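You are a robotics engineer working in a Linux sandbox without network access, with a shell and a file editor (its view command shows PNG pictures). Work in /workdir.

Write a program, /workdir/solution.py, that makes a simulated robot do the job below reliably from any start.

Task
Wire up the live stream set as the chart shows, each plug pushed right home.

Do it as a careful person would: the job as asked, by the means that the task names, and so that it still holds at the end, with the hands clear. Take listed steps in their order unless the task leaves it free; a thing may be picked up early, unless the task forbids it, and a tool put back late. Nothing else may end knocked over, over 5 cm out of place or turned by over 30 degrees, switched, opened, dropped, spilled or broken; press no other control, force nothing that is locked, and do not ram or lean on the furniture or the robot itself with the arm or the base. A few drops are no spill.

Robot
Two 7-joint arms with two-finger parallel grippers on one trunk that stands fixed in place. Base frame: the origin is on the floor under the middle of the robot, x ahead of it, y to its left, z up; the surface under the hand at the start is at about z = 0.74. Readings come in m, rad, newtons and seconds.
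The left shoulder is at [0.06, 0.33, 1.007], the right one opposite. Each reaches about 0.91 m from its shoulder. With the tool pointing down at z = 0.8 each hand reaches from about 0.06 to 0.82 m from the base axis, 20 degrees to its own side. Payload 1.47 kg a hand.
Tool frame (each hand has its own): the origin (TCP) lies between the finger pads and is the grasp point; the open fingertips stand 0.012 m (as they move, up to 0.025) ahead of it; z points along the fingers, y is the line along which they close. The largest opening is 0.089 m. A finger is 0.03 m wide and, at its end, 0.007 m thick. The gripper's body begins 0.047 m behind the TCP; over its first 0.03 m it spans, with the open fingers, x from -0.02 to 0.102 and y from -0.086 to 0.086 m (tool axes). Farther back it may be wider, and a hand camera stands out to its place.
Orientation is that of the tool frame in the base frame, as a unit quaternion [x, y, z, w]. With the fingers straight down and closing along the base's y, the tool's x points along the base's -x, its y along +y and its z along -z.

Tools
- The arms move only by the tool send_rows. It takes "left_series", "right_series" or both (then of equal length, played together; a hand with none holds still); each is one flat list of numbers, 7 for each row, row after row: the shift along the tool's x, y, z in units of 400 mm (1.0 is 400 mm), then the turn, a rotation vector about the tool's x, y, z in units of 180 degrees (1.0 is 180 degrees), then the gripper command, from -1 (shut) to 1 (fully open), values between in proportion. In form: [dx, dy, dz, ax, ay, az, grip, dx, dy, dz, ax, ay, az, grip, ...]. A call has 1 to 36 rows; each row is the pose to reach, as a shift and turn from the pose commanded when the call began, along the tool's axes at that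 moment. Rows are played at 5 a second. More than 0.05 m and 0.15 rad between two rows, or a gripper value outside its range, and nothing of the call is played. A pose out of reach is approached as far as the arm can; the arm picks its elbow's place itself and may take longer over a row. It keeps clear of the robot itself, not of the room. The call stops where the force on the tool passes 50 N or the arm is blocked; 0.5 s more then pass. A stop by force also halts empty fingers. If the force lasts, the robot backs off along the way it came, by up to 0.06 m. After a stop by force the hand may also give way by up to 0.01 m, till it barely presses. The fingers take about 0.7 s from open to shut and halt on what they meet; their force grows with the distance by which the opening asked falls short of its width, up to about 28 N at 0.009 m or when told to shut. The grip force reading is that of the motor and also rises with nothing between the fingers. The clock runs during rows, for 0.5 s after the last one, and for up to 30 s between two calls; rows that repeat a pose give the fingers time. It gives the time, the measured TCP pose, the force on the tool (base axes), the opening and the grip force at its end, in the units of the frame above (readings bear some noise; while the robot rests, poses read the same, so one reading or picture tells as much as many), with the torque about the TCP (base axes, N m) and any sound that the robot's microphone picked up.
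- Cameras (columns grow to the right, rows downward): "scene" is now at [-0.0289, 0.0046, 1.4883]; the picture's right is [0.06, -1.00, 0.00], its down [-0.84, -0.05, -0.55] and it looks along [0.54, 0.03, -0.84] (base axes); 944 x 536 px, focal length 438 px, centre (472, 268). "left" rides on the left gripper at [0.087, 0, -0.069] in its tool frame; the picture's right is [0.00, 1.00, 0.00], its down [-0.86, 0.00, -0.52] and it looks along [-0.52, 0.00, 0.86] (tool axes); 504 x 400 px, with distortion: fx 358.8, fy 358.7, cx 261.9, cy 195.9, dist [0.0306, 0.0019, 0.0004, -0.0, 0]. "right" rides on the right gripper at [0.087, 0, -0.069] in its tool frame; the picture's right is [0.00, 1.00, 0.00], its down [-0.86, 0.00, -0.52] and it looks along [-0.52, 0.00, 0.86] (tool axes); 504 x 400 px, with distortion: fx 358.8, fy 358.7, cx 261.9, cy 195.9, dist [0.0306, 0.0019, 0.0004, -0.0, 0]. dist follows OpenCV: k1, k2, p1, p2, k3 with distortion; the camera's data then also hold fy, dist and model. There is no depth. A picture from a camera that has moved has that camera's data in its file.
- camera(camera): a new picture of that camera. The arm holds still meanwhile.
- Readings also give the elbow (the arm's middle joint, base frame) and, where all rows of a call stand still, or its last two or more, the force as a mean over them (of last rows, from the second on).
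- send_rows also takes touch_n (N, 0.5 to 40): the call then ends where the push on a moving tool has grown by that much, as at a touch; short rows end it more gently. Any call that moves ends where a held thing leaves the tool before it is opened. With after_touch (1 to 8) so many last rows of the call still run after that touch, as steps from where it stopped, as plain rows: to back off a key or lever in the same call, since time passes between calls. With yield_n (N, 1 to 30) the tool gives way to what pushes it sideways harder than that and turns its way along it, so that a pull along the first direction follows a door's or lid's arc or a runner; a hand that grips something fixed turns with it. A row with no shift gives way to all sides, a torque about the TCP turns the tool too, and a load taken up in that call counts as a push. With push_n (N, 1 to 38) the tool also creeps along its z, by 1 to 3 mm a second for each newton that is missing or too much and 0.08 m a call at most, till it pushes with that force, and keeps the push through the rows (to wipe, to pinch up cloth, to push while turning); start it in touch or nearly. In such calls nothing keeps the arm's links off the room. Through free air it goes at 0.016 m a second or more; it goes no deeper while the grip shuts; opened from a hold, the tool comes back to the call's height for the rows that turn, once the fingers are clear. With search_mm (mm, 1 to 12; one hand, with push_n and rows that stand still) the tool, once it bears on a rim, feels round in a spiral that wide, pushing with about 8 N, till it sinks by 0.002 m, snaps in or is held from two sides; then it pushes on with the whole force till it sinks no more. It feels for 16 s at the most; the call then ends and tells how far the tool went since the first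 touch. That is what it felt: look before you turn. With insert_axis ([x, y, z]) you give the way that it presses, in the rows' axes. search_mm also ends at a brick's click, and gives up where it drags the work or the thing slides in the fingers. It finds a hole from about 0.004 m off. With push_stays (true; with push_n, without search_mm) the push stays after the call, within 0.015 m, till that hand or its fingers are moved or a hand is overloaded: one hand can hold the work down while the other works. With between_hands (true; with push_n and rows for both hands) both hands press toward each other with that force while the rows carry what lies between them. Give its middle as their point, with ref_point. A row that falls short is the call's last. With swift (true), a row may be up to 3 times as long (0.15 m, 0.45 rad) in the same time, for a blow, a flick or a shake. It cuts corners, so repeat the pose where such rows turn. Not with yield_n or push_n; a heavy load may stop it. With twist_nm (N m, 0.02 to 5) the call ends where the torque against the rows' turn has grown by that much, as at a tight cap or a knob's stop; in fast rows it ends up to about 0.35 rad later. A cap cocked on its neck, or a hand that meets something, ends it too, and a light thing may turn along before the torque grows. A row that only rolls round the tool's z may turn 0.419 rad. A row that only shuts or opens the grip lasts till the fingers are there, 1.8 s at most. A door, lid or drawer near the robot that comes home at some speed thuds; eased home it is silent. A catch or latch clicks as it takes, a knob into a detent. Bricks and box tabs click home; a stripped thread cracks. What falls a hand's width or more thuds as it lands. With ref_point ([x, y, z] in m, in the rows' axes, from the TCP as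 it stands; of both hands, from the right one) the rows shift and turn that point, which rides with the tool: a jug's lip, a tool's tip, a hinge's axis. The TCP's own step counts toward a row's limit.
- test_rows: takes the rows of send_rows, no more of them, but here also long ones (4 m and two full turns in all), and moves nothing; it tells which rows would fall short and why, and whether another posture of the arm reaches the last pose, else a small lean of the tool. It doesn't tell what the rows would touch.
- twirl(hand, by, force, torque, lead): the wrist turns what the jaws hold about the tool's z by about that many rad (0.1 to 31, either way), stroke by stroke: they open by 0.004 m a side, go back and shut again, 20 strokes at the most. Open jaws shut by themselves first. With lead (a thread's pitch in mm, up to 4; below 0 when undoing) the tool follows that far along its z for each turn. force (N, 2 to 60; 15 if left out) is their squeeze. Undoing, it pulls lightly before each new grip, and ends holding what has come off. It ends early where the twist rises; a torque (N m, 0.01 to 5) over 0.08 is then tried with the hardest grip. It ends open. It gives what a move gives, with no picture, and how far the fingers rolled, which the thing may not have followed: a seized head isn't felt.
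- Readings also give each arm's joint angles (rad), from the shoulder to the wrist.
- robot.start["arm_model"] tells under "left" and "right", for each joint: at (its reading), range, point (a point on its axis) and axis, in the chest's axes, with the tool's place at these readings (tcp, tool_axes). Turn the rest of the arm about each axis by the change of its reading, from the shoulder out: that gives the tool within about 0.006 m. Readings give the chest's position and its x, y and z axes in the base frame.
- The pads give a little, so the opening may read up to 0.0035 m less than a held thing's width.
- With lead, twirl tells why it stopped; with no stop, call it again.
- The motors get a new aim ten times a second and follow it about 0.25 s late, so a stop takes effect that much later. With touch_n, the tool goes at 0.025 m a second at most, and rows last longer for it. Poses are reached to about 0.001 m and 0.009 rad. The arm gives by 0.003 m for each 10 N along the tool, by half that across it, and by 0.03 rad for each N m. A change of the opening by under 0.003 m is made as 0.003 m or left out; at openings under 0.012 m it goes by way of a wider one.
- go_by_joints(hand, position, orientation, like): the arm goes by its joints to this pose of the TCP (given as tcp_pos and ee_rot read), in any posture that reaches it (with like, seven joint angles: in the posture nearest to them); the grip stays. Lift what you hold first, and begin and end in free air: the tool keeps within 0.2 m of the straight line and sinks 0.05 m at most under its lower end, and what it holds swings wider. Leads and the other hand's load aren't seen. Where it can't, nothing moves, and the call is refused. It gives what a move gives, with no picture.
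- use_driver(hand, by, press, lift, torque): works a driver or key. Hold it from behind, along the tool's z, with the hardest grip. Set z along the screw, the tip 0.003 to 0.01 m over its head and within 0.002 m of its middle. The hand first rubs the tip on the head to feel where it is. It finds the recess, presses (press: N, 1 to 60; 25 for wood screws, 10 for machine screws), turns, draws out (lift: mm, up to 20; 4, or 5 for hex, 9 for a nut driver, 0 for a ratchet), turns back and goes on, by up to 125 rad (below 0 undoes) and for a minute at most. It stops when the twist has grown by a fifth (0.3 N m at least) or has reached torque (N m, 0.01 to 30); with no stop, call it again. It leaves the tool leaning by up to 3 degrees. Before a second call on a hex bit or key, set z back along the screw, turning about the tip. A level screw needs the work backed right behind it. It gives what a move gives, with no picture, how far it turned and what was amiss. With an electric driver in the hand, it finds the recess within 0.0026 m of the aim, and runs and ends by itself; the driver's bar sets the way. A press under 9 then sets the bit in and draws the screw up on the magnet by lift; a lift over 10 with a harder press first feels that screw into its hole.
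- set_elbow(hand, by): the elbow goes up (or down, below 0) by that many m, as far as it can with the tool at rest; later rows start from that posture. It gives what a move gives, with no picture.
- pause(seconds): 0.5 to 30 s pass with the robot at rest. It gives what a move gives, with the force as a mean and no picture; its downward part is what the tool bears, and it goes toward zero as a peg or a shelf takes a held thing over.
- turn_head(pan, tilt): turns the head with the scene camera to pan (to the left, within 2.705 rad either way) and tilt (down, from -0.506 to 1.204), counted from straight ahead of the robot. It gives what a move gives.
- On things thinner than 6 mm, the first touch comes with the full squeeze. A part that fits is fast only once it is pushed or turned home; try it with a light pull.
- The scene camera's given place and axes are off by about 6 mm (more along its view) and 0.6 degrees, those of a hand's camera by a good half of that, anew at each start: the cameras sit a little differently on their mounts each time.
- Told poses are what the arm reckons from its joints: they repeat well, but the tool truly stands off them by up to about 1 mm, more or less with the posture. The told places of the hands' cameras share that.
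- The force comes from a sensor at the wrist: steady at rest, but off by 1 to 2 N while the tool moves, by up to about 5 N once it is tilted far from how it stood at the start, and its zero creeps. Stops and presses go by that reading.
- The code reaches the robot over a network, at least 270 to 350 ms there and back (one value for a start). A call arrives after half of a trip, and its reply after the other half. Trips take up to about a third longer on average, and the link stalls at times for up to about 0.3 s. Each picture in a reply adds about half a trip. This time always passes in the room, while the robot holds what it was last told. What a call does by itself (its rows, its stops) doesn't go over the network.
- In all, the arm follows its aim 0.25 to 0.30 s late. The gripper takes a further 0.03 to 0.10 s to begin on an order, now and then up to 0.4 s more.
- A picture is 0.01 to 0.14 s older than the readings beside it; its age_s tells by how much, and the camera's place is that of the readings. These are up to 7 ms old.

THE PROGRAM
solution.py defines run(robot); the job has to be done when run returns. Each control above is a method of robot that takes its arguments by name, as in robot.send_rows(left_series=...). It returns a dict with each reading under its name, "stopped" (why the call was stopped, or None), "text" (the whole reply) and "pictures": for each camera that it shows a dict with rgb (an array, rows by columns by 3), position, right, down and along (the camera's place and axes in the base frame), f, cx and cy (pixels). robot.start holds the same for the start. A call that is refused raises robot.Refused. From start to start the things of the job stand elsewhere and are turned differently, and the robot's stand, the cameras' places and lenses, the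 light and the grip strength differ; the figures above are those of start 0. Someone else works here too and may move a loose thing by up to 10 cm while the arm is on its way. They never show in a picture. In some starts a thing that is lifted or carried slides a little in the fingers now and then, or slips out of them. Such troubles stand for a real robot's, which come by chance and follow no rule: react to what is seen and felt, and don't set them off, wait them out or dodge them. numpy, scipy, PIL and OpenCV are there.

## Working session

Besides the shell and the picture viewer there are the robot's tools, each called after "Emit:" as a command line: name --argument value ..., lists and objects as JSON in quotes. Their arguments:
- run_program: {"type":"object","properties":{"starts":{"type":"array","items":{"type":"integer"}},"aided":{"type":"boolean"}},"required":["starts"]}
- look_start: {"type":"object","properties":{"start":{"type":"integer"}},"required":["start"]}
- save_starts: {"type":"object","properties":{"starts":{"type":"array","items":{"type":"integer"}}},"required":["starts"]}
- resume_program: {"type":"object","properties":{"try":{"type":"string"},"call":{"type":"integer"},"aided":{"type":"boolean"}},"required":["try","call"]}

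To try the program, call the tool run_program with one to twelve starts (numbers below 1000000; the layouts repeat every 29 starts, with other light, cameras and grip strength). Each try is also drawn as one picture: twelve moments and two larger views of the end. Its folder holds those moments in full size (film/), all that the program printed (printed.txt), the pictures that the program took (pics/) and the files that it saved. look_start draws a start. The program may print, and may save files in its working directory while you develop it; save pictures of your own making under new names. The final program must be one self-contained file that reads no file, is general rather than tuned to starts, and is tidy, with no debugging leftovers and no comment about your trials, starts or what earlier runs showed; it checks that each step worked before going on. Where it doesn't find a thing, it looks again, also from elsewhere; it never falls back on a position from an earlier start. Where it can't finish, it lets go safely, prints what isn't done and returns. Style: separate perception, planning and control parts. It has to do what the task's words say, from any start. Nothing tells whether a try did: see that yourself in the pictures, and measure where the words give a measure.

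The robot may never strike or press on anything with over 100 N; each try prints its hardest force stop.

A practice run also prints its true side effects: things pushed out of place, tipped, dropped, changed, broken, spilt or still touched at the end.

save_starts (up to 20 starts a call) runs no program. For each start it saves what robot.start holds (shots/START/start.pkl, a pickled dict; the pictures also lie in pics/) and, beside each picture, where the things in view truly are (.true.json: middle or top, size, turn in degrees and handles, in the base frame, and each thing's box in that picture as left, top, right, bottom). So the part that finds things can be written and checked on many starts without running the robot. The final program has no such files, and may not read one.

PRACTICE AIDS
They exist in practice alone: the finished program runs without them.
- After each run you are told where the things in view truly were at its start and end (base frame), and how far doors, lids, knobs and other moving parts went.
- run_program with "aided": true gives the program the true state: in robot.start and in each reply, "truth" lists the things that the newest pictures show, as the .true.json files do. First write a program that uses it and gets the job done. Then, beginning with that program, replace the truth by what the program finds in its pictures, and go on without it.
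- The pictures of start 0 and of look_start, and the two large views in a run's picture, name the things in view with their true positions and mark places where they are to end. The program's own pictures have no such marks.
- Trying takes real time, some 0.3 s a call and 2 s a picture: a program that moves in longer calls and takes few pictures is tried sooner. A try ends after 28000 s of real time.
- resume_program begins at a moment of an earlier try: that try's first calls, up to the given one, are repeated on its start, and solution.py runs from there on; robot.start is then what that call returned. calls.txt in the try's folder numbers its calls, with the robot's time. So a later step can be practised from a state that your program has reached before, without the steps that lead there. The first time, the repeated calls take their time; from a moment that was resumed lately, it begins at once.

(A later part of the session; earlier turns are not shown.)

```bash
cd /workdir; sed -n 1,520p solution.py
```

```text
"""Wire up the live stream set as its chart shows, each plug pushed right home.

The file has four parts: models (what the things look like), perception
(pictures in, poses out), planning (geometry only) and control (robot moves).
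Lengths are in metres and angles in radians unless a name says otherwise.
"""
from collections import Counter
from contextlib import suppress
from dataclasses import dataclass, replace
from functools import cached_property, lru_cache
from itertools import islice, permutations, product

import cv2
import numpy as np
from PIL import Image, ImageDraw, ImageFont
from scipy.ndimage import map_coordinates
from scipy.optimize import least_squares
from scipy.spatial import KDTree
from scipy.spatial.transform import Rotation

# =============================================================================
# Models
# =============================================================================

MM = 1e-3
DEG = np.pi / 180
UP = np.array([0.0, 0.0, 1.0])
TABLE_Z = 0.74
HANDS = ("left", "right")
SIDE = {"left": 1.0, "right": -1.0}
SHOULDER = {hand: np.array([0.06, 0.33 * side, 1.007]) for hand, side in SIDE.items()}

MAX_OPENING = 0.089
FINGER_LENGTH = 0.025        # from the TCP to the tips of nearly shut fingers
FINGER_WIDTH = 0.030
FINGER_THICKNESS = 0.007
FINGER_END = {0.089: 9.63 * MM, 0.040: 21.51 * MM, 0.015: 22.5 * MM}   # as seen, along tool z, by opening
# A finger and its linkage as boxes, in mm: across its width, out from its pad, back from its end.
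FINGER_BOXES = (((-16, 16), (0, 7.5), (0, 40)), ((-8, 8), (0, 14.5), (11, 50)),
                ((-8, 9), (4, 23), (46, 60)), ((-8, 8), (6, 34), (60, 80)))
# The outline of a finger's linkage, as its camera sees it; measured in the same way.
LINKAGE_OUTLINE = ((9, 6, 33), (9, 16, 34), (9, 19, 39), (9, 26, 50), (9, 6, 50))


@dataclass(frozen=True)
class PlugKind:
    """A plug's shape. Its frame sits at the shoulder, x along the pin, z up."""
    name: str
    length: float
    width: float
    height: float
    rounding: float
    pin_length: float
    pin_width: float
    pin_height: float

    @property
    def is_round(self):
        return self.width == self.height


JACK = PlugKind("jack", *np.array([35.0, 15.0, 15.0, 0.2, 30.0, 6.35, 6.35]) * MM)
MINI_JACK = PlugKind("mini jack", *np.array([27.3, 12.0, 12.0, 0.2, 14.0, 3.5, 3.5]) * MM)
BARREL = PlugKind("barrel", *np.array([29.0, 13.0, 13.0, 0.2, 9.5, 5.5, 5.5]) * MM)
USB_A = PlugKind("USB-A", *np.array([31.6, 18.0, 10.2, 2.4, 8.0, 12.0, 4.5]) * MM)
USB_C = PlugKind("USB-C", *np.array([27.4, 14.0, 9.6, 2.3, 6.0, 8.3, 2.5]) * MM)
SLEEVE_LENGTH = 11 * MM      # strain relief behind a plug's body
SLEEVE_RADII = (4.1 * MM, 2.9 * MM)
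CORD_WIDTH, CORD_LENGTH = 4 * MM, 0.38
LEAD_COLOURS = {"purple": (0.71, 0.50, 1.0), "red": (1.0, 0.34, 0.31), "green": (0.45, 1.0, 0.63),
                "blue": (0.30, 0.54, 1.0), "yellow": (1.0, 0.84, 0.22)}


@dataclass(frozen=True)
class Socket:
    label: str
    kind: PlugKind
    offset: float            # to the right of the front's middle
    label_size: tuple        # width and height of its lettering, in mm


@dataclass(frozen=True)
class DeviceKind:
    name: str
    width: float
    depth: float
    fittings: tuple          # what stands on its base: from and to how far behind the front, width, height
    name_width_mm: float
    colour: tuple            # of the front, relative to the table top
    sockets: tuple

    def socket(self, label):
        return next(s for s in self.sockets if s.label == label)


DEVICES = {d.name: d for d in (
    DeviceKind("microphone", 0.100, 0.11, ((0.04, 0.11, 0.06, 0.25),), 72.6, (0.98, 0.77, 0.76), (
        Socket("OUT", JACK, 0.0, (26.7, 8.9)),)),
    DeviceKind("mixer", 0.185, 0.12, ((0.019, 0.044, 0.154, 0.07), (0.064, 0.082, 0.14, 0.082)),
               33.6, (0.25, 0.25, 0.26), (
        Socket("MIC", JACK, -66 * MM, (22.3, 9.1)),
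        Socket("EAR", MINI_JACK, -22 * MM, (26.0, 9.1)),
        Socket("POWER", USB_C, 22 * MM, (33.1, 6.7)),
        Socket("LIVE", MINI_JACK, 66 * MM, (27.5, 9.1)))),
    DeviceKind("charger", 0.145, 0.12, (), 53.4, (0.71, 0.72, 0.75), (
        Socket("SOUND", USB_A, -46 * MM, (34.6, 7.0)),
        Socket("PHONE", USB_A, 0.0, (33.8, 7.0)),
        Socket("LAMP", BARREL, 46 * MM, (33.7, 8.5)))),
    DeviceKind("phone dock", 0.110, 0.12, ((0.06, 0.12, 0.08, 0.21),), 72.3, (0.86, 0.84, 0.83), (
        Socket("AUDIO", MINI_JACK, -24 * MM, (34.7, 7.7)),
        Socket("POWER", USB_C, 24 * MM, (33.1, 6.7)))),
    DeviceKind("ring light", 0.110, 0.13, ((0.068, 0.13, 0.20, 0.38),), 61.1, (0.48, 0.71, 0.70), (
        Socket("POWER", BARREL, 0.0, (33.1, 6.7)),)),
)}
FRONT_BOTTOM, FRONT_TOP = 5.2 * MM, 65 * MM      # heights above the table
NAME_HEIGHT, SOCKET_HEIGHT, LABEL_HEIGHT = 12.6 * MM, 34 * MM, 53.8 * MM
PLATE_SIZE = (22.4 * MM, 17 * MM)
HOLE_MARGIN = 0.6 * MM


@dataclass(frozen=True)
class Link:
    """One end of a lead, and the socket that it belongs in."""
    lead: str
    device: str
    label: str

    @property
    def kind(self):
        return DEVICES[self.device].socket(self.label).kind

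    @property
    def mate(self):
        """The link at the lead's other end."""
        return next(other for other in CHART if other.lead == self.lead and other != self)

    def __str__(self):
        return f"{self.lead} lead to {self.device} {self.label}"


# The chart. Short spans and inner ends come first, so that the wiring stays out of the hands' way.
CHART = (Link("purple", "mixer", "MIC"), Link("purple", "microphone", "OUT"),
         Link("red", "charger", "SOUND"), Link("red", "mixer", "POWER"),
         Link("blue", "charger", "PHONE"), Link("blue", "phone dock", "POWER"),
         Link("yellow", "charger", "LAMP"), Link("yellow", "ring light", "POWER"),
         Link("green", "mixer", "LIVE"), Link("green", "phone dock", "AUDIO"))


def unit(vector):
    return vector / np.linalg.norm(vector, axis=-1, keepdims=True)


def wrap(angle):
    return (angle + np.pi) % (2 * np.pi) - np.pi


def heading(yaw):
    return np.array([np.cos(yaw), np.sin(yaw), 0.0])


def turn(yaw=0.0, pitch=0.0, roll=0.0):
    """Rotation matrix; a positive pitch dips the x axis."""
    return Rotation.from_euler("ZYX", [yaw, pitch, roll]).as_matrix()


def box_corners(*ranges):
    return np.stack(np.meshgrid(*ranges), axis=-1).reshape(-1, 3)


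def box_points(ranges, counts):
    """A grid of points that fills a box, with so many along each axis."""
    return box_corners(*(np.linspace(*ends, count) for ends, count in zip(ranges, counts)))


@dataclass(frozen=True, eq=False)
class Pose:
    """A frame: its origin and its axes (the columns)."""
    pos: np.ndarray
    axes: np.ndarray

    def __matmul__(self, other):
        return Pose(self.to_outer(other.pos), self.axes @ other.axes)

    def inverse(self):
        return Pose(-self.pos @ self.axes, self.axes.T)

    def to_outer(self, points):
        return self.pos + np.asarray(points) @ self.axes.T

    def to_inner(self, points):
        return (np.asarray(points) - self.pos) @ self.axes

    def shifted(self, step):
        return Pose(self.pos + step, self.axes)

    def ahead(self, distance, left=0.0, up=0.0):
        return Pose(self.to_outer([distance, left, up]), self.axes)

    def nudged(self, change):
        """Shifted and turned by six numbers along its own axes."""
        return self @ Pose(np.asarray(change[:3], float), Rotation.from_rotvec(change[3:]).as_matrix())

    def rolled(self, angle):
        return self.nudged([0.0, 0.0, 0.0, angle, 0.0, 0.0])

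    def change_to(self, other):
        """The six numbers that nudge this pose onto the other."""
        return np.r_[self.to_inner(other.pos), Rotation.from_matrix(self.axes.T @ other.axes).as_rotvec()]

    @property
    def yaw(self):
        return float(np.arctan2(self.axes[1, 0], self.axes[0, 0]))


@dataclass(frozen=True, eq=False)
class Device:
    """A device on the table: the middle of its front and the way into it."""
    kind: DeviceKind
    x: float
    y: float
    yaw: float

    def front_point(self, right, height):
        right, height = np.broadcast_arrays(right, height)
        return (np.array([self.x, self.y, TABLE_Z]) + right[..., None] * heading(self.yaw - np.pi / 2)
                + height[..., None] * UP)

    def seat(self, label):
        """The pose of a plug that is right home in this socket."""
        return Pose(self.front_point(self.kind.socket(label).offset, SOCKET_HEIGHT), turn(self.yaw))

    def moved(self, ahead, left):
        return Device(self.kind, *self.frame.ahead(ahead, left).pos[:2], self.yaw)

    @cached_property
    def frame(self):
        return Pose(self.front_point(0.0, 0.0), turn(self.yaw))

    @cached_property
    def boxes(self):
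        """The base and then its fittings, each as its lowest and highest corner in the device's frame."""
        parts = ((0.0, self.kind.depth, self.kind.width, FRONT_TOP), *self.kind.fittings)
        return np.array([[(near, -width / 2, 0.0), (far, width / 2, height)] for near, far, width, height in parts])

    def distance(self, points):
        """How far the nearest of some points is from the device."""
        local = self.frame.to_inner(points)
        return min(np.linalg.norm(local - np.clip(local, low, high), axis=-1).min() for low, high in self.boxes)


# =============================================================================
# Perception: cameras
# =============================================================================

def told_camera_pose(picture):
    axes = np.array([picture["right"], picture["down"], picture["along"]], float).T
    return Pose(np.array(picture["position"], float), Rotation.from_matrix(axes).as_matrix())


def table_grid(middle, reach, step, z):
    """A level grid of points, its rows along x and its columns along y."""
    x, y = (middle[i] + np.arange(-int(reach[i] / step), int(reach[i] / step) + 1) * step for i in (0, 1))
    return np.stack(np.broadcast_arrays(x[:, None], y[None], z), axis=-1)


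def table_white(picture):
    """The colour of the table top, from the strip in front of the devices."""
    view = View(picture, told_camera_pose(picture), np.float32(1.0))
    strip = table_grid((0.46, 0.0), (0.07, 0.45), 4 * MM, TABLE_Z)
    colours = view.sample(view.rgb, strip)[view.sees(view.project(strip))]
    level = colours.mean(axis=1)
    return np.median(colours[level >= np.median(level)], axis=0)


class View:
    """A picture, in colours relative to the table top, with the lens and the pose of its camera."""

    def __init__(self, picture, pose, white):
        self.rgb = np.asarray(picture["rgb"], np.float32) / white
        self.grey = self.rgb.mean(axis=2)
        self.pose = pose
        self.focal = np.array([picture["f"], picture.get("fy", picture["f"])], float)
        self.centre = np.array([picture["cx"], picture["cy"]], float)
        self.distortion = np.array(picture.get("dist", np.zeros(5)), float)
        self.unhidden = np.ones(self.grey.shape, np.float32)

    @cached_property
    def tint(self):
        """For each lead, how much of its hue each pixel holds."""
        chroma = self.rgb - self.grey[..., None]
        strength = (chroma ** 2).sum(axis=2)
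        tints = {}
        for lead, colour in LEAD_COLOURS.items():
            own = np.float32(colour / np.mean(colour) - 1)
            along = chroma @ unit(own)
            tints[lead] = np.maximum(along - np.sqrt(np.maximum(strength - along ** 2, 0)), 0) / np.linalg.norm(own)
        return tints

    @cached_property
    def cover(self):
        """For each lead, the share of each pixel that it covers, whatever the shade."""
        return {lead: tint / (self.grey + np.float32(0.02)) for lead, tint in self.tint.items()}

    @cached_property
    def uncovered(self):
        return cv2.erode(self.unhidden * (self.any_lead() < 0.45), np.ones((3, 3)))

    def any_lead(self, but=None):
        return np.max([cover for lead, cover in self.cover.items() if lead != but], axis=0)

    def other_leads(self, lead):
        """1 where another lead than this one shows, however faintly."""
        others, own = (cv2.GaussianBlur(cover, (0, 0), 0.7) for cover in (self.any_lead(but=lead), self.cover[lead]))
        return np.float32(others > np.maximum(own, 0.07))

    def hide(self, corners, hidden=True):
        """Mark what lies behind a convex shape as hidden, or as not hidden after all."""
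        pixels = np.clip(self.project(corners), -2000, 2000).round().astype(np.int32)
        cv2.fillConvexPoly(self.unhidden, cv2.convexHull(pixels), float(not hidden))

    def hide_device(self, device, margin):
        for low, high in device.boxes:
            self.hide(device.frame.to_outer(box_corners(*zip(low - margin, high + margin))))

    def hide_fingers(self, tool, opening):
        end = np.interp(-opening, -np.array(list(FINGER_END)), list(FINGER_END.values()))
        for corners, side in product((LINKAGE_OUTLINE, *(box_corners(*box) for box in FINGER_BOXES)), (1, -1)):
            self.hide(tool.to_outer(np.multiply(corners, [1, side, -1]) * MM + [0, side * opening / 2, end]))

    def project(self, points, pose=None):
        local = (pose or self.pose).to_inner(points)
        depth = np.maximum(local[..., 2], 1e-3)
        x, y = local[..., 0] / depth, local[..., 1] / depth
        k1, k2, p1, p2, k3 = self.distortion
        r2 = x * x + y * y
        gain = 1 + r2 * (k1 + r2 * (k2 + r2 * k3))
        bent = np.stack([x * gain + 2 * p1 * x * y + p2 * (r2 + 2 * x * x),
                         y * gain + 2 * p2 * x * y + p1 * (r2 + 2 * y * y)], axis=-1)
        return bent * self.focal + self.centre

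    def sees(self, pixels, margin=2):
        rows, columns = self.grey.shape
        return np.all((pixels >= margin) & (pixels < [columns - margin, rows - margin]), axis=-1)

    def sample(self, image, points):
        """The image's values at a grid of points in space."""
        pixels = np.clip(self.project(points), -9, 9999).astype(np.float32)
        return cv2.remap(image, pixels, None, cv2.INTER_LINEAR)

    def at_height(self, point, z):
        """Where the sight line through a point meets the level z."""
        ray = point - self.pose.pos
        return self.pose.pos + ray * (z - self.pose.pos[2]) / ray[..., 2:]


def read_pixels(image, pixels):
    return map_coordinates(image, [pixels[..., 1], pixels[..., 0]], order=1, mode="nearest")


def find_edges(image, pixels, normals, reach):
    """Along each normal, the place where the image rises most, and by how much per pixel."""
    steps = np.arange(-reach, reach + 0.01, 0.5)
    profiles = read_pixels(image, pixels[:, None] + steps[:, None] * normals[:, None])
    slopes = profiles[:, 2:] - profiles[:, :-2]
    rise = slopes.max(axis=1)
    peak = steps[1:-1][slopes.argmax(axis=1)]
    weights = np.maximum(slopes - 0.5 * rise[:, None], 1e-9) * (abs(steps[1:-1] - peak[:, None]) <= 1.5)
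    offset = weights @ steps[1:-1] / weights.sum(axis=1)
    return pixels + offset[:, None] * normals, rise


def finger_edges(opening):
    """Points on the fingers' straight outlines in the tool frame, and points just further along them."""
    end = FINGER_END[min(FINGER_END, key=lambda known: abs(known - opening))]
    edges = (((-11, 0.26, -1.42), (11, 0.26, -1.42), 8),        # mm: x, out from the pad, back from the end
             ((-15.24, 0.26, 26), (-15.24, 0.26, 4), 8),
             ((15.55, 3, 0), (15.55, 5.5, 0), 4),
             ((15.55, 7.02, 3), (15.55, 7.02, 11), 6),
             ((7.48, 14.01, 12), (7.48, 14.01, 23), 6))
    points = np.vstack([np.linspace(a, b, count) for a, b, count in edges])
    along = np.vstack([np.tile(unit(np.subtract(b, a)), (count, 1)) for a, b, count in edges])

    def both_fingers(side_step):
        mirrored = [(points + side * side_step * along) * MM * [1, side, -1] + [0, side * opening / 2, end]
                    for side in (1, -1)]
        return np.vstack(mirrored)
    return both_fingers(0.0), both_fingers(0.5)


def calibrate_mount(shots, told_mount):
    """The true pose of a hand camera in the tool frame, from the outlines of the fingers.

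    shots holds (picture, opening) pairs. Returns None if the outlines aren't seen clearly.
    """
    scenes = []
    for picture, opening in shots:
        view = View(picture, told_mount, np.float32(1.0))
        points, further = finger_edges(opening)
        tangent = unit(view.project(further) - view.project(points))
        image = cv2.GaussianBlur(view.grey, (0, 0), 0.7)
        scenes.append((view, image, points, tangent[:, ::-1] * [1, -1]))

    grid = np.arange(-14, 14.1, 1.0) * MM
    shifts = np.stack(np.meshgrid(grid, grid, grid), axis=-1).reshape(-1, 3)
    contrast = np.zeros(len(shifts))
    for view, image, points, outward in scenes:
        pixels = view.project(points - shifts[:, None])
        levels = np.log(image + 8)
        step = read_pixels(levels, pixels + 3 * outward) - read_pixels(levels, pixels - 3 * outward)
        contrast += np.clip(step, -0.5, 0.9).sum(axis=1)
    change = np.r_[shifts[contrast.argmax()] @ told_mount.axes, 0, 0, 0]

    spread = np.r_[[5 * MM] * 3, [0.3 * DEG] * 3]
    for reach in (6, 4, 3):
        found = [find_edges(image, view.project(points, told_mount.nudged(change)), outward, reach)
                 for view, image, points, outward in scenes]

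        def misses(trial):
            pose = told_mount.nudged(trial)
            return np.concatenate([((view.project(points, pose) - edges) * outward).sum(axis=1)[rise > 8]
                                   for (view, _, points, outward), (edges, rise) in zip(scenes, found)])
        change = robust_fit(misses, change, spread, noise=0.35)
    fitting = np.sum(abs(misses(change)) < 0.8) / sum(len(scene[2]) for scene in scenes)
    return told_mount.nudged(change) if fitting > 0.7 else None


def robust_fit(misses, start, spread, noise, expected=0.0):
    """Least squares that discounts outliers and draws the unknowns toward what is expected."""
    def terms(trial):
        scaled = misses(trial) / noise
        return np.r_[np.sign(scaled) * np.sqrt(2 * np.log1p(scaled ** 2 / 2)), (trial - expected) / spread]
    return least_squares(terms, start, x_scale=spread, max_nfev=40).x


# =============================================================================
# Perception: devices
# =============================================================================

DRAWING_STEP = 0.25 * MM
DRAWING_HEIGHTS = (74 * MM, -6 * MM)
SEARCH_YAWS = np.arange(-30, 31, 10) * DEG


@lru_cache(maxsize=None)
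def lettering(text, bold):
    sheet = Image.new("L", (60 * len(text) + 40, 100))
    ImageDraw.Draw(sheet).text((10, 5), text, fill=255, font=ImageFont.load_default(64), stroke_width=2 * bold)
    return np.asarray(sheet.crop(sheet.getbbox()), np.float32) / 255


def front_grid(kind, step, margin):
    """Places on a drawing of a device's front: to the right of its middle, and above the table."""
    count = int((kind.width / 2 + margin) / step)
    return np.meshgrid(np.arange(-count, count + 1) * step, np.arange(*DRAWING_HEIGHTS, -step))


@lru_cache(maxsize=None)
def front_drawing(kind, step, blur, margin):
    """How a device's front looks, in colours relative to the table top."""
    right, height = front_grid(kind, DRAWING_STEP, margin)
    colour = np.array(kind.colour)
    ink = 0.8 if colour.max() < 0.4 else 0.2
    drawing = np.ones(right.shape + (3,)) * colour

    def paint(cover, shade):
        drawing[:] += cover[..., None] * (shade - drawing)

    def write(text, bold, middle, level, size):
        letters = lettering(text, bold)
        column = ((right - middle) / (size[0] * MM) + 0.5) * letters.shape[1] - 0.5
        row = ((level - height) / (size[1] * MM) + 0.5) * letters.shape[0] - 0.5
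        paint(map_coordinates(letters, [row, column], order=1), ink)

    paint(height > FRONT_TOP, 1.2 * colour)
    paint((height < FRONT_BOTTOM) | (abs(right) > kind.width / 2 - 1 * MM), 0.7)
    write(kind.name.upper(), False, 0.0, NAME_HEIGHT, (kind.name_width_mm, 7.8))
    for socket in kind.sockets:
        across, up = abs(right - socket.offset), abs(height - SOCKET_HEIGHT)
        half = np.array([socket.kind.pin_width, socket.kind.pin_height]) / 2 + HOLE_MARGIN
        write(socket.label, True, socket.offset, LABEL_HEIGHT, socket.label_size)
        paint((across < PLATE_SIZE[0] / 2) & (up < PLATE_SIZE[1] / 2), 0.78 if min(colour) > 0.8 else 0.88)
        paint(np.hypot(across, up) < half[0] if socket.kind.is_round else (across < half[0]) & (up < half[1]), 0.12)
    drawing = cv2.GaussianBlur(drawing.astype(np.float32), (0, 0), blur / DRAWING_STEP)
    wanted_right, wanted_height = front_grid(kind, step, margin)
    pixels = np.stack([wanted_right - right[0, 0], height[0, 0] - wanted_height], axis=-1) / DRAWING_STEP
    return cv2.remap(drawing, pixels.astype(np.float32), None, cv2.INTER_LINEAR, borderMode=cv2.BORDER_REPLICATE)


def detail(image, scale):
    """An image less its slow shading."""
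    return image - cv2.GaussianBlur(image, (0, 0), scale)


def likeness(image, pattern):
    """Correlation with a pattern at each place, marked down where the image is much fainter than the pattern."""
    rows, columns = pattern.shape
    pattern = pattern - pattern.mean()
    overlap = cv2.matchTemplate(image, pattern, cv2.TM_CCORR) / pattern.size
    power = cv2.boxFilter(image * image, -1, (columns, rows), anchor=(0, 0))[:len(overlap), :overlap.shape[1]]
    return overlap / (pattern.std() * np.sqrt(power + 0.1 * pattern.var()))


def search_front(view, kind, middle, reach, yaws, step):
    """The best matches (score, device) for a front within reach (ahead, sideways) of a place."""
    image = view.rgb
    pixel = np.linalg.norm(np.r_[middle, TABLE_Z] - view.pose.pos) / view.focal[0]
    drawing = front_drawing(kind, step, round(max(0.9 * pixel, 0.6 * step), 4), -3 * MM)
    if step > 1.5 * pixel:
        image = cv2.GaussianBlur(image, (0, 0), 0.5 * step / pixel)
    tint, pattern = drawing.mean(axis=(0, 1)), detail(drawing.mean(axis=2), 8 * MM / step)
    spare = int(16 * MM / step)
    count = int((reach[1] + kind.width / 2) / step)
    right, height = np.meshgrid(np.arange(-count, count + 1) * step,
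                                DRAWING_HEIGHTS[0] - np.arange(-spare, len(drawing) + spare) * step)
    rows, columns = drawing.shape[:2]
    matches = []
    for yaw in yaws:
        depth_reach = reach[0] + reach[1] * abs(np.sin(yaw))
        for ahead in np.arange(-depth_reach, depth_reach + 0.01, 0.02):
            plane = Device(kind, *(middle + ahead * heading(yaw)[:2]), yaw)
```

```bash
cd /workdir; ls runs/042_start1002 runs/042_start1002/pics | head -150; head -30 runs/042_start1002/calls.txt
```

```text
runs/042_start1002:
calls.txt
film
film.png
pics
printed.txt
solution.py

runs/042_start1002/pics:
000_left.json
000_left.png
000_right.json
000_right.png
000_scene.json
000_scene.png
006_left.json
006_left.png
008_left.json
008_left.png
011_right.json
011_right.png
013_right.json
013_right.png
017_scene.json
017_scene.png
020_left.json
020_left.png
022_left.json
022_left.png
025_left.json
025_left.png
027_left.json
027_left.png
030_left.json
030_left.png
035_right.json
035_right.png
038_right.json
038_right.png
042_left.json
042_left.png
045_left.json
045_left.png
049_scene.json
049_scene.png
052_left.json
052_left.png
054_left.json
054_left.png
057_left.json
057_left.png
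064_left.json
064_left.png
068_left.json
068_left.png
072_left.json
072_left.png
076_left.json
076_left.png
078_left.json
078_left.png
083_left.json
083_left.png
090_scene.json
090_scene.png
092_left.json
092_left.png
095_left.json
095_left.png
097_left.json
097_left.png
104_left.json
104_left.png
109_left.json
109_left.png
112_left.json
112_left.png
116_left.json
116_left.png
119_left.json
119_left.png
122_left.json
122_left.png
129_scene.json
129_scene.png
131_left.json
131_left.png
133_left.json
133_left.png
135_left.json
135_left.png
142_left.json
142_left.png
146_left.json
146_left.png
149_left.json
149_left.png
152_left.json
152_left.png
156_left.json
156_left.png
163_scene.json
163_scene.png
165_left.json
165_left.png
167_left.json
167_left.png
169_left.json
169_left.png
176_left.json
176_left.png
179_left.json
179_left.png
182_left.json
182_left.png
186_left.json
186_left.png
188_left.json
188_left.png
192_left.json
192_left.png
197_scene.json
197_scene.png
199_right.json
199_right.png
201_right.json
201_right.png
203_right.json
203_right.png
210_right.json
210_right.png
213_right.json
213_right.png
216_right.json
216_right.png
221_right.json
221_right.png
226_scene.json
226_scene.png
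228_left.json
228_left.png
230_left.json
230_left.png
232_left.json
232_left.png
239_left.json
239_left.png
242_left.json
242_left.png
245_left.json
1 1.3 s turn_head
2 2.8 s send_rows
3 4.9 s send_rows
4 7.3 s send_rows
5 7.8 s camera
6 9.8 s send_rows
7 10.1 s camera
8 13.1 s send_rows
9 13.4 s camera
10 15.8 s send_rows
11 16.1 s camera
12 20.0 s send_rows
13 23.3 s send_rows
14 23.6 s camera
15 31.4 s send_rows
16 31.7 s camera
17 34.7 s send_rows
18 35.0 s camera
19 37.6 s send_rows
20 37.9 s camera
21 40.5 s send_rows
22 40.8 s camera
23 43.6 s send_rows
24 43.9 s camera
25 48.5 s send_rows
26 50.6 s go_by_joints
27 55.1 s send_rows
28 55.4 s camera
29 58.2 s send_rows
30 58.5 s camera
```

```bash
cd /workdir; sed -n 520,1100p solution.py
```

```text
            plane = Device(kind, *(middle + ahead * heading(yaw)[:2]), yaw)
            strip = view.sample(image, plane.front_point(right, height))
            score = likeness(detail(strip.mean(axis=2), 8 * MM / step), pattern)
            seen = cv2.boxFilter(strip, -1, (columns, rows), anchor=(0, 0))[:score.shape[0], :score.shape[1]]
            ratio = np.log((seen + 0.02) / (tint + 0.02))
            score -= 3 * ratio.std(axis=2) + 0.5 * np.maximum(abs(ratio.mean(axis=2)) - 0.25, 0)
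            row, column = np.unravel_index(score.argmax(), score.shape)
            point = plane.front_point(right[0, column + columns // 2], SOCKET_HEIGHT + (spare - row) * step)
            x, y, _ = view.at_height(point, TABLE_Z + SOCKET_HEIGHT)
            if abs(x - middle[0]) < reach[0] + 0.02:
                matches.append((float(score[row, column]), Device(kind, x, y, yaw)))
    matches.sort(key=lambda match: -match[0])
    distinct = []
    for score, device in matches:
        if all(np.hypot(device.x - other.x, device.y - other.y) > 0.04 for _, other in distinct):
            distinct.append((score, device))
    return distinct[:3]


def find_devices(view):
    """The rough poses of the devices that a view of the whole table shows, by name."""
    choices = [[match for match in search_front(view, kind, np.array([0.64, 0.0]), (0.16, 0.62), SEARCH_YAWS, 2.5 * MM)
                if match[0] > 0.15] + [(0.0, None)] for kind in DEVICES.values()]

    def merit(matches):
        found = [device for _, device in matches if device]
        overlap = any(np.hypot(a.x - b.x, a.y - b.y) < 0.4 * (a.kind.width + b.kind.width)
                      for a, b in permutations(found, 2))
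        return -1.0 if overlap else sum(score for score, _ in matches)
    return {device.kind.name: device for _, device in max(product(*choices), key=merit) if device}


def scene_correction(view, rough, exact):
    """The change to a camera's pose that makes it see the devices where they were measured."""
    seen, true = (np.array([devices[name].front_point(0.0, SOCKET_HEIGHT) for name in rough])
                  for devices in (rough, exact))
    return robust_fit(lambda trial: (view.project(true, view.pose.nudged(trial)) - view.project(seen)).ravel(),
                      np.zeros(6), np.r_[[6 * MM] * 3, [0.6 * DEG] * 3], noise=1.0)


@dataclass(frozen=True)
class Mark:
    """A patch of a front that can be matched; its precision (across, up) is in mm."""
    name: str
    place: tuple
    half_size: tuple
    precision: tuple
    mix: tuple = (1.0, 1.0, 1.0)


def front_marks(kind):
    marks = []
    for socket in kind.sockets:
        marks.append(Mark(socket.label, (socket.offset, SOCKET_HEIGHT),
                          (socket.kind.pin_width / 2 + 3.5 * MM, 6.5 * MM), (0.1, 0.12)))
        marks.append(Mark("label " + socket.label, (socket.offset, LABEL_HEIGHT),
                          (socket.label_size[0] / 2 * MM + 2 * MM, 7 * MM), (0.5, 0.3)))
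    quarter = kind.name_width_mm / 4 * MM
    hue = tuple(np.subtract(kind.colour, np.mean(kind.colour)))
    for side in (-1, 1):
        marks.append(Mark(f"name {side}", (side * quarter, NAME_HEIGHT), (quarter + 1 * MM, 5.5 * MM), (2.0, 0.25)))
        if np.linalg.norm(hue) > 0.1:
            marks.append(Mark(f"corner {side}", (side * (kind.width / 2 - 3 * MM), FRONT_BOTTOM + 3 * MM),
                              (8 * MM, 8 * MM), (1.0, 0.5), hue))
    return marks


def partial_likeness(image, seen, pattern, known):
    """Correlation with a pattern at each place, over the pixels that both show; 0 where too few do."""
    image, pattern = image - image.mean(), pattern - pattern[known > 0].mean()

    def total(values, weights):
        return cv2.matchTemplate(values * seen, weights * known, cv2.TM_CCORR)
    count = total(1, 1) + 1e-6
    image_mean, pattern_mean = total(image, 1) / count, total(1, pattern) / count
    image_power = total(image ** 2, 1) / count - image_mean ** 2
    pattern_power = total(1, pattern ** 2) / count - pattern_mean ** 2
    overlap = total(image, pattern) / count - image_mean * pattern_mean
    enough = (count > 0.35 * known.sum()) & (pattern_power > 0.5 * pattern[known > 0].var())
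    return enough * overlap / np.sqrt(np.maximum(image_power * pattern_power, 1e-14))


def best_shift(score, least):
    """How far (across, down) from the middle of a map its peak is, or None if that is weak or at the rim."""
    row, column = np.unravel_index(score.argmax(), score.shape)
    rows, columns = score.shape
    if score[row, column] < least or not (0 < row < rows - 1 and 0 < column < columns - 1):
        return None
    return np.array([column - columns // 2 + peak_offset(score[row, column - 1:column + 2]),
                     row - rows // 2 + peak_offset(score[row - 1:row + 2, column])])


def bare(view, points):
    """1 at the points that neither a finger nor a lead hides, else 0."""
    return np.floor(view.sample(view.uncovered, points) + 0.01)


def bare_detail(view, points):
    """What a view shows at a grid of points, less the slow shading of the bare ones; and which ones are bare."""
    known = cv2.erode(bare(view, points), np.ones((5, 5)))
    image = np.log(view.sample(view.grey, points) + 0.15)
    shading, weight = (cv2.GaussianBlur(values, (0, 0), 6) for values in (image * known, known))
    return image - shading / (weight + 1e-6), known


def match_marks(view, device, reach):
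    """Where the marks of a front are really seen: (mark, a point on its sight line)."""
    step = 0.5 * MM
    pixel = np.linalg.norm(device.front_point(0.0, SOCKET_HEIGHT) - view.pose.pos) / view.focal[0]
    drawing = front_drawing(device.kind, step, round(max(1.1 * pixel, 0.4 * MM), 4), 6 * MM)
    right, height = front_grid(device.kind, step, 6 * MM)
    spare = int(reach / step)
    found = []
    for mark in front_marks(device.kind):
        columns = np.flatnonzero(abs(right[0] - mark.place[0]) <= mark.half_size[0])
        rows = np.flatnonzero(abs(height[:, 0] - mark.place[1]) <= mark.half_size[1])
        points = device.front_point(*np.meshgrid(
            right[0, columns[0]] + np.arange(-spare, len(columns) + spare) * step,
            height[rows[0], 0] - np.arange(-spare, len(rows) + spare) * step))
        mix = np.float32(mark.mix)
        pattern = drawing[np.ix_(rows, columns)] @ mix
        shift = best_shift(partial_likeness(view.sample(view.rgb, points) @ mix, bare(view, points),
                                            pattern, np.ones_like(pattern)), 0.6)
        if shift is not None:
            found.append((mark, device.front_point(*(mark.place + shift * step * [1, -1]))))
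    return found


def peak_offset(values):
    bend = values[0] - 2 * values[1] + values[2]
    return float(0.5 * (values[0] - values[2]) / bend) if bend < -1e-9 else 0.0


def refine_front(view, device, reaches, yaw_spread=8 * DEG):
    """The exact pose of a front from a near view, and the names of the marks that agree with it.

    The device is None when too little of the front is recognised.
    """
    first = np.array([device.x, device.y, device.yaw])
    for reach in reaches:
        found = match_marks(view, device, reach)
        if len(found) < 2:
            return None, set()
        rays = np.array([point for _, point in found]) - view.pose.pos
        places = np.array([mark.place for mark, _ in found])
        precision = np.array([mark.precision for mark, _ in found])

        def misses(trial):
            plane = Pose(np.r_[trial[:2], TABLE_Z], turn(trial[2]))
            eye, ray = plane.to_inner(view.pose.pos), rays @ plane.axes
            hits = eye - ray * eye[0] / ray[:, :1]
            return (hits[:, 1:] * [-1, 1] - places) / MM

        pose = np.array([device.x, device.y, device.yaw])
        for slack in (reach / MM / 4, 0.0):
            pose = robust_fit(lambda trial: (misses(trial) / (precision + slack)).ravel(), pose,
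                              np.array([0.02, 0.02, yaw_spread]), noise=1.0, expected=first)
        device = Device(device.kind, *pose)
    agreeing = {mark.name for (mark, _), miss in zip(found, abs(misses(pose)) - 2 * precision) if miss.max() < 0.6}
    return (device, agreeing) if len(agreeing) >= 2 else (None, set())


def measure_device(view, expected, reach):
    """The exact pose of a device that a near view shows within reach of where it is expected, or None."""
    def guesses():
        yield expected, (8 * MM, 4 * MM, 2.5 * MM)
        yield expected, (16 * MM, 8 * MM, 4 * MM, 2.5 * MM)
        matches = search_front(view, expected.kind, np.array([expected.x, expected.y]), (reach, reach),
                               expected.yaw + SEARCH_YAWS[1:-1] * 0.7, 1.5 * MM)
        yield from ((device, (8 * MM, 4 * MM, 2.5 * MM)) for score, device in matches if score > 0.1)
    fits = (refine_front(view, guess, reaches) for guess, reaches in guesses())
    return next((device for device, marks in fits if len(marks) >= 3), None)


def track_front(before, now, device, label, leftward):
    """Where a device stands in a near view, from where it stood in an earlier one; None if that can't be seen.

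    Lettering repeats itself, so it is only looked for about as far leftward as the plug in this socket has gone.
    """
    step, spare, offset = 0.5 * MM, 9, device.kind.socket(label).offset
    half = device.kind.width / 2 + 2 * MM
    columns = np.arange(max(-half, offset - 0.06) / step - spare, min(half, offset + 0.06) / step + spare)
    grid = np.meshgrid(columns * step, np.arange(FRONT_TOP, 0.0, -step))
    pattern = bare_detail(before, device.front_point(*grid)[:, spare:-spare])
    if pattern[1].mean() < 0.04:
        return None
    aheads = np.arange(-12, 21) * step
    score = np.vstack([partial_likeness(*bare_detail(now, device.moved(ahead, leftward).front_point(*grid)), *pattern)
                       for ahead in aheads])
    shift = best_shift(score, 0.5)
    return None if shift is None else device.moved(aheads.mean() + step * shift[1], leftward - step * shift[0])


def has_moved(before, now, device):
    """Whether two views from the same place differ over much of a device."""
    points = device.frame.to_outer(np.vstack([box_points(box.T, [count] * 3)
                                              for box, count in zip(device.boxes, (7, 4, 4))]))
    change = abs(cv2.GaussianBlur(now.rgb - before.rgb, (0, 0), 2.5)).max(axis=2)
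    changed_share = np.mean(read_pixels(change, now.project(points)) > 0.15)
    return changed_share > 0.15


# =============================================================================
# Perception: leads and plugs
# =============================================================================

@dataclass(frozen=True, eq=False)
class Plug:
    lead: str
    kind: PlugKind
    pose: Pose

    @property
    def middle(self):
        return self.pose.to_outer([-self.kind.length / 2, 0.0, 0.0])

    @property
    def tail(self):
        return self.pose.to_outer([-self.kind.length - SLEEVE_LENGTH, 0.0, 0.0])

    def at(self, pose):
        return Plug(self.lead, self.kind, pose)

    def corners(self, margin):
        """The corners of a box about its body and sleeve."""
        kind = self.kind
        half = np.array([kind.width, kind.height]) / 2 + margin
        return self.pose.to_outer(box_corners((-kind.length - SLEEVE_LENGTH, margin), *zip(-half, half)))


@lru_cache(maxsize=None)
def plug_pattern(kind, yaw, step):
    """Weights for a plug seen from above, centred on its body: positive on it, negative around it."""
    local = table_grid((0, 0), [kind.length / 2 + 20 * MM] * 2, step, 0.0) @ turn(yaw)
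    along, across = local[..., 0], abs(local[..., 1])
    beside, beyond = across - kind.width / 2, abs(along) - kind.length / 2
    body = (beside < -0.5 * MM) & (beyond < -0.5 * MM)
    tail = (along < 0) & (beyond > 0) & (beyond < 18 * MM)
    parts = ((body, 0.42), (tail & (across < 1.6 * MM), 0.08),
             ((beyond < 0) & (beside > 1.5 * MM) & (beside < 5 * MM), -0.22),
             (tail & (beyond > 4 * MM) & (across > 5 * MM) & (across < 9 * MM), -0.12),
             ((along > 0) & (beyond > 4 * MM) & (beyond < 14 * MM) & (across < 5 * MM), -0.16))
    return sum(part * weight / part.sum() for part, weight in parts).astype(np.float32)


def search_plugs(view, lead, kind, middle, reach, step):
    """Plugs of one lead and kind that lie within reach of a place: (score, plug). A clear plug scores near 1."""
    grid = table_grid(middle, np.add(reach, 0.03), step, TABLE_Z + kind.height / 2)
    own = np.clip(view.sample(view.cover[lead], grid) / 0.3 - 1, -1, 1)
    others = view.sample(view.any_lead(but=lead), grid)
    known = (view.sample(view.unhidden, grid) > 0.5) & ((others < 0.3) | (own > 0))
    signs = np.where(known, own, -0.2).astype(np.float32)
    yaws = np.arange(-180, 180, 10) * DEG
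    scores = np.array([cv2.filter2D(signs, -1, plug_pattern(kind, yaw, step)) for yaw in yaws])
    best = scores.max(axis=0)
    found = []
    while best.max() > 0.4 and len(found) < 4:
        place = np.unravel_index(best.argmax(), best.shape)
        around = scores[(slice(None), *place)]
        index = around.argmax()
        yaw = yaws[index] + 10 * DEG * peak_offset(around.take([index - 1, index, index + 1], mode="wrap"))
        found.append((float(best[place]), Plug(lead, kind, Pose(grid[place], turn(yaw)).ahead(kind.length / 2))))
        for taken in (grid[place], grid[place] - 0.015 * heading(yaw)):
            best[np.linalg.norm(grid - taken, axis=-1) < 0.018] = 0
    return found


def find_plugs(view, lead, kinds, middle, reach, step):
    """The plugs of a lead that lie within reach of a place, each as the kind that suits it best; best first."""
    matches = [match for kind in kinds for match in search_plugs(view, lead, kind, middle, reach, step)]
    distinct = []
    for score, plug in sorted(matches, key=lambda match: -match[0]):
        if all(np.linalg.norm(plug.middle - other.middle) > 0.02 for _, other in distinct):
            distinct.append((score, plug))
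    return distinct


def crowding(view, plug):
    """The share of the room for the fingers at a plug that other leads take up."""
    room = plug.pose.to_outer(table_grid((-0.018, 0.0), (0.019, plug.kind.width / 2 + 0.011), 1.5 * MM, 0.0))
    return float(np.mean(view.sample(view.other_leads(plug.lead), room)))


@lru_cache(maxsize=None)
def plug_parts(kind):
    """The body and the sleeve as convex shapes: (corners, radius of the rounding about them)."""
    angles = np.arange(24) * np.pi / 12

    def ring(x, radius):
        return np.c_[np.full(24, x), radius * np.cos(angles), radius * np.sin(angles)]

    ends = (-kind.rounding, kind.rounding - kind.length)
    half_width, half_height = kind.width / 2 - kind.rounding, kind.height / 2 - kind.rounding
    if kind.is_round:
        body = np.vstack([ring(x, half_width) for x in ends])
    else:
        body = np.array([(x, y * half_width, z * half_height) for x in ends for y in (-1, 1) for z in (-1, 1)])
    sleeve = np.vstack([ring(-kind.length, SLEEVE_RADII[0]), ring(-kind.length - SLEEVE_LENGTH, SLEEVE_RADII[1])])
    return (body, kind.rounding), (sleeve, 0.0)


def plug_outline(view, kind, pose):
    """Points along a plug's outline: their place in the plug, the way out in the picture, the rounding in pixels."""
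    points, outward, rounding = [], [], []
    for corners, radius in plug_parts(kind):
        pixels = view.project(pose.to_outer(corners)).astype(np.float32)
        hull = cv2.convexHull(pixels, returnPoints=False).ravel()
        for a, b in zip(hull, np.roll(hull, -1)):
            side = pixels[b] - pixels[a]
            count = int(np.clip(np.linalg.norm(side) / 3, 1, 12))
            points += [corners[a] + (corners[b] - corners[a]) * (i + 0.5) / count for i in range(count)]
            outward += [unit(np.array([side[1], -side[0]]))] * count
            rounding += [radius] * count
    depth = view.pose.to_inner(pose.to_outer(points))[:, 2]
    return np.array(points), np.array(outward), np.array(rounding) * view.focal[0] / depth


def fit_plug(views, plug, spread_mm, spread_deg, reaches=(8, 4, 2.5)):
    """A plug as its outline in some views places it, and the share of the outline that fits in the worst.

    The spreads tell how far it may be from where it is expected, along and about its own axes.
    """
    lead, kind, expected = plug.lead, plug.kind, plug.pose
    change = np.zeros(7)                 # the last unknown is how much blur swells the outline
    spread = np.r_[np.multiply(spread_mm, MM), np.multiply(spread_deg, DEG), 0.3]
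    for reach in reaches:
        pose, traced = expected.nudged(change[:6]), []
        for view in views:
            points, outward, rounding = plug_outline(view, kind, pose)
            pixels = view.project(pose.to_outer(points)) + rounding[:, None] * outward
            edges, rise = find_edges(-cv2.GaussianBlur(view.tint[lead], (0, 0), 0.7), pixels, outward, reach)
            inside, outside = (read_pixels(view.cover[lead], edges + side * outward) for side in (-2.5, 3))
            clear = view.sees(edges, 4) & (rise > 0.01) & (inside > 0.5) & (outside < 0.5)
            traced.append((view, points[clear], outward[clear],
                           edges[clear] - (rounding[:, None] * outward)[clear], len(points)))

        def misses_by_view(trial):
            pose = expected.nudged(trial[:6])
            return [((view.project(pose.to_outer(points)) - edges) * outward).sum(axis=1) + trial[6]
                    for view, points, outward, edges, _ in traced]
        change = robust_fit(lambda trial: np.concatenate(misses_by_view(trial)), change, spread, noise=reach / 5)
    fitting = min(np.sum(abs(misses) < 1.0) / count for misses, (*_, count) in zip(misses_by_view(change), traced))
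    return plug.at(expected.nudged(change[:6])), fitting


def measure_plug(views, rough, kinds):
    """A loose plug from some near views, or None. One that nearly lies flat is taken to do so."""
    fits = []
    for kind in kinds:
        flat = Pose(np.r_[rough.middle[:2], TABLE_Z + kind.height / 2], turn(rough.pose.yaw)).ahead(kind.length / 2)
        lying, _ = fit_plug(views, Plug(rough.lead, kind, flat), (4, 4, 0.01), (0.01, 0.01, 10))
        free, fitting = fit_plug(views, lying, (4, 4, 4), (0.01 if kind.is_round else 8, 10, 10))
        change = lying.pose.change_to(free.pose)
        is_flat = free.middle[2] - lying.middle[2] < 2.2 * MM and abs(change[4]) < 5.5 * DEG
        fits.append((fitting, lying if is_flat else free))
    fitting, plug = max(fits, key=lambda fit: fit[0])
    return plug if fitting > 0.25 else None


def lead_votes(view, plug):
    """For each lead, 1 where a view shows it, -1 where it plainly isn't, and 0 where it may be hidden.

    The plug itself doesn't count as a part of its lead.
    """
    own = np.zeros(view.grey.shape, np.uint8)
    for corners, radius in plug_parts(plug.kind):
        outline = cv2.convexHull(view.project(plug.pose.to_outer(corners)).round().astype(np.int32))
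        cv2.fillConvexPoly(own, outline, 1)
        cv2.polylines(own, [outline], True, 1, thickness=7 + int(4 * radius / MM))
    empty = (view.any_lead() < 0.45) & (own == 0)
    return {lead: (np.float32((cover > 0.45) & ((own == 0) | (lead != plug.lead))) - empty) * view.unhidden
            for lead, cover in view.cover.items()}


def cord_tops(views, plug, reach):
    """For each lead, points on the upper side of its cord about a plug: where the views agree that it is."""
    votes = [lead_votes(view, plug) for view in views]
    grid = table_grid(plug.middle, (reach, reach), 1 * MM, TABLE_Z)
    heights = {lead: np.zeros(grid.shape[:2]) for lead in LEAD_COLOURS}
    for height in np.arange(2, 40, 2.5) * MM:
        pixels = [np.clip(view.project(grid + height * UP), -9, 9999).astype(np.float32) for view in views]
        for lead in LEAD_COLOURS:
            cast = np.array([cv2.remap(vote[lead], at, None, cv2.INTER_LINEAR) for vote, at in zip(votes, pixels)])
            agreed = (cast.min(axis=0) > -0.5) & ((cast > 0.5).sum(axis=0) >= (1 if height < 3 * MM else 2))
            heights[lead][agreed] = height
    return {lead: (grid + top[..., None] * UP)[top > 0] for lead, top in heights.items()}


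def follow_cord(plug, tops):
    """Poses along a plug's own cord, each pointing toward the plug. Stretches where it is hidden are skipped."""
    seen, way = [plug.tail], -heading(plug.pose.yaw)
    while len(seen) < 30:
        offsets = (tops - seen[-1]) * [1, 1, 0]
        ahead, distance = offsets @ way, np.linalg.norm(offsets, axis=1)
        straight, kinked = ((distance > 5 * MM) & (distance < reach) & (ahead > cosine * distance)
                            for reach, cosine in ((0.12, 0.8), (0.02, 0.1)))
        onward = straight if straight.sum() >= 30 else kinked
        if onward.sum() < 30:
            break
        seen.append(np.median(tops[onward][np.argsort(distance[onward])[:30]], axis=0))
        way = unit(way + 2 * unit((seen[-1] - seen[-2]) * [1, 1, 0]))
    return [Pose(np.r_[here[:2], TABLE_Z], turn(np.arctan2(*(nearer - farther)[1::-1])))
            for nearer, here, farther in zip(seen, seen[1:], seen[2:])]


def measure_held(view, expected, pitch_spread_deg):
    """A plug between the fingers, or None. One view can't tell its height from its place, so the height is kept."""
    plug, fitting = fit_plug([view], expected, (3, 0.3, 0.05), (0.01, pitch_spread_deg, 1))
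    return plug if fitting > 0.2 else None


def measure_gap(view, seated, expected_gap, least_fitting):
    """How far a plug in a socket is from being home, or None if too little of its outline is seen there."""
    plug, fitting = fit_plug([view], seated.at(seated.pose.ahead(-expected_gap)), (3, 1, 0.2), (1, 3, 2))
    return -seated.pose.to_inner(plug.pose.pos)[0] if fitting > least_fitting else None


# =============================================================================
# Planning
#
# A hand's pose has its origin at the TCP, x where a held plug points and z up the wrist.
# =============================================================================

TRAVEL_Z = TABLE_Z + 0.082 + FINGER_LENGTH       # the finger ends then pass over the devices' bases
CAMERA_IN_HAND = np.array([-0.087, 0.0, 0.069])
WRIST_HEIGHT, WRIST_OFFSET = 0.247, 0.076        # of the forearm's end: up the hand's axis, and off it
PLUG_LOOKS = ((-0.125, 0.0, 0.19), (-0.055, 0.045, 0.18), (-0.055, -0.045, 0.18))    # of the camera, from a plug
LEANS = (0.0, 8 * DEG, 15 * DEG)                 # leaning the fingers forward lengthens the reach
TILTS = (-5 * DEG, 30 * DEG)                     # how far a hand may follow a plug that points up or down
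SKEWS = np.array([0, 10, -10, 20, -20, 30, -30]) * DEG      # of the fingers, against a plug
FIRM_SETBACKS = (5 * MM, 8 * MM, 11 * MM)        # of the fingers' front edges, behind a plug's shoulder
LOOSE_SETBACKS = tuple(np.array([0, -6, -12, -18, 17, 23, 29]) * MM)
TAUT_SPAN = 0.22                                 # between sockets farther apart, a cord has little slack
FREE_DEPTH = 0.31                                # of the table, before the row of devices
HAND_MARGIN = 5 * MM                             # the least room between the two hands
# Where to try for a socket, to the left of and above its middle: a held plug droops a little.
AIM_OFFSETS = np.array([(0, 0.6), (0, 2.1), (1.6, 0.4), (-1.6, 0.4), (0, -1), (0, 3.5), (1.8, 2.2), (-1.8, 2.2),
                        (1.8, -1.5), (-1.8, -1.5)]) * MM


def hand_for(place):
    return "left" if place[1] > 0 else "right"


def level_hand(place, yaw=0.0):
    return Pose(np.array(place, float), turn(yaw))


def parking_pose(hand):
    return level_hand([0.30, 0.50 * SIDE[hand], 0.98], 65 * DEG * SIDE[hand])


def raised(pose):
    return pose.shifted(UP * max(TRAVEL_Z - pose.pos[2], 0.0))


@lru_cache(maxsize=None)
def hand_points(opening):
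    """Points on the outside of a hand: its fingers, its body, its camera and its wrist."""
    fingers = [box_points(box, (4, 2, 3)) * MM * [-1, side, 1] + [0, side * opening / 2, -FINGER_LENGTH]
               for box in FINGER_BOXES for side in (1, -1)]
    half_width = max(0.042 + opening / 2, 0.053)
    knuckles = box_points(((-0.009, 0.009), (-half_width, half_width), (0.038, 0.05)), (2, 9, 2))
    body = box_points(((-0.02, 0.02), (-0.05, 0.05), (0.057, 0.079)), (3, 9, 3))
    camera = box_points(((-0.11, -0.07), (-0.016, 0.016), (0.055, 0.1)), (4, 3, 4))
    strut = np.linspace((-0.1, 0.0, 0.11), (-0.045, 0.0, 0.135), 5)
    wrist = [np.interp(height, (0.14, 0.16), (0.054, 0.047)) * heading(yaw) + height * UP
             for yaw in np.arange(18) * 20 * DEG for height in np.linspace(0.079, 0.3, 12)]
    return np.vstack([*fingers, knuckles, body, camera, strut, wrist])


def clearance(pose, opening, devices):
    points = pose.to_outer(hand_points(round(opening, 3)))
    return min((device.distance(points) for device in devices), default=np.inf)


def forearm_end(hand, pose):
    """About where the forearm ends for a pose of its hand, with x away from the shoulder."""
    x, y, _ = pose.to_inner(SHOULDER[hand])
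    return pose @ level_hand(WRIST_HEIGHT * UP, np.arctan2(-y, -x)).ahead(-WRIST_OFFSET)


def spare_reach(hand, pose):
    """About how much farther than to this pose an arm can stretch."""
    x, y, z = pose.to_inner(SHOULDER[hand])
    return 0.635 - np.hypot(np.hypot(x, y) - WRIST_OFFSET, z - WRIST_HEIGHT)


def is_cramped(hand, pose, devices):
    """Whether the forearm's end, which bulges outward, would come close to a device."""
    bulge = box_points(((-0.04, 0.04), (0.0, 0.1 * SIDE[hand]), (-0.02, 0.02)), (3, 4, 2))
    points = forearm_end(hand, pose).to_outer(bulge)
    return any(device.distance(points) < 3 * MM for device in devices)


def kept_clear(pose, devices):
    """A pose, drawn back toward the robot as far as it takes to keep the open hand and its arm off the devices."""
    while clearance(pose, MAX_OPENING, devices) < 8 * MM or is_cramped(hand_for(pose.pos), pose, devices):
        pose = pose.shifted([-5 * MM, 0.0, 0.0])
    return pose


def hand_angles(hand, pose):
    """Yaw, pitch and roll, with the yaw in the range that this wrist can turn through."""
    angles = Rotation.from_matrix(pose.axes).as_euler("ZYX")
    middle = 80 * DEG * SIDE[hand]
    return np.r_[middle + wrap(angles[0] - middle), angles[1:]]


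def interpolate(hand, poses, step, turn_step=0.12):
    """The poses after the first, with as many between them as the steps call for."""
    path = []
    for start, end in zip(poses, poses[1:]):
        first, shift = hand_angles(hand, start), end.pos - start.pos
        swing = hand_angles(hand, end) - first
        count = int(max(np.linalg.norm(shift) / step, np.linalg.norm(swing) / turn_step)) + 1
        path += [Pose(start.pos + share * shift, turn(*(first + share * swing)))
                 for share in np.arange(1, count + 1) / count]
    return path


def route(hand, start, goal, devices):
    """Waypoints: up, across in front of the devices, and down."""
    across = interpolate(hand, [raised(start), raised(goal)], 0.038, 0.115)[:-1]
    return [raised(start), *(kept_clear(pose, devices) for pose in across), raised(goal), goal]


def plug_look_pose(place, offset, devices):
    camera = np.r_[place[:2], TABLE_Z] + offset
    return kept_clear(level_hand(camera - CAMERA_IN_HAND), devices)


def front_look_pose(place, yaw, distance, devices):
    """Where an open hand sees a front from, a distance before a place on it."""
    return kept_clear(raised(level_hand(place, yaw).ahead(-distance)), devices)


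def pair_up(links, plugs, devices):
    """Give each of a lead's loose plugs one of its empty sockets, so that the cord needn't cross itself."""
    count = min(len(links), len(plugs))

    def travel(order):
        return sum(np.sum((devices[link.device].seat(link.label).pos - plug.middle) ** 2)
                   for link, plug in zip(order, plugs))
    return list(zip(min(permutations(links, count), key=travel), plugs))


def cord_course(first, second):
    """About where the cord comes to lie between two plugs: a curve that leaves both straight back."""
    share, a, d = np.linspace(0, 1, 40)[:, None], first.tail, second.tail
    for pull in np.arange(0.02, 0.3, 0.01):
        b, c = a - pull * first.pose.axes[:, 0], d - pull * second.pose.axes[:, 0]
        course = (1 - share) ** 3 * a + 3 * share * (1 - share) * ((1 - share) * b + share * c) + share ** 3 * d
        if np.linalg.norm(np.diff(course, axis=0), axis=1).sum() > CORD_LENGTH:
            break
    return course


def burying(first, second, loose):
    """About how many loose plugs of other leads the cord between two plugs would come to cover."""
    course = cord_course(first, second)[:, :2]
    distances = [np.linalg.norm(course - plug.middle[:2], axis=1).min() for plug in loose if plug.lead != first.lead]
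    return float(np.exp(-(np.array(distances) / 0.028) ** 2).sum())


def fencing(first, second, errands):
    """How badly the cord between two plugs would hinder others by hanging taut across them, from 0 to 1.

    The errands are pairs of a loose plug and the seat that it belongs in. It is worst for one that has to get out.
    """
    right, left = sorted((first.pose.pos[1], second.pose.pos[1]))
    fenced = [0.5 if right < seat.pos[1] < left else 1.0 for plug, seat in errands
              if plug.lead != first.lead and right - 0.03 < plug.middle[1] < left + 0.03]
    return max(fenced, default=0.0) if left - right > TAUT_SPAN else 0.0


@dataclass(frozen=True, eq=False)
class Grasp:
    pose: Pose               # of the hand
    opening: float           # with which the fingers go down
    hold: Pose               # the plug in the hand's frame, once the fingers have squared it up
```

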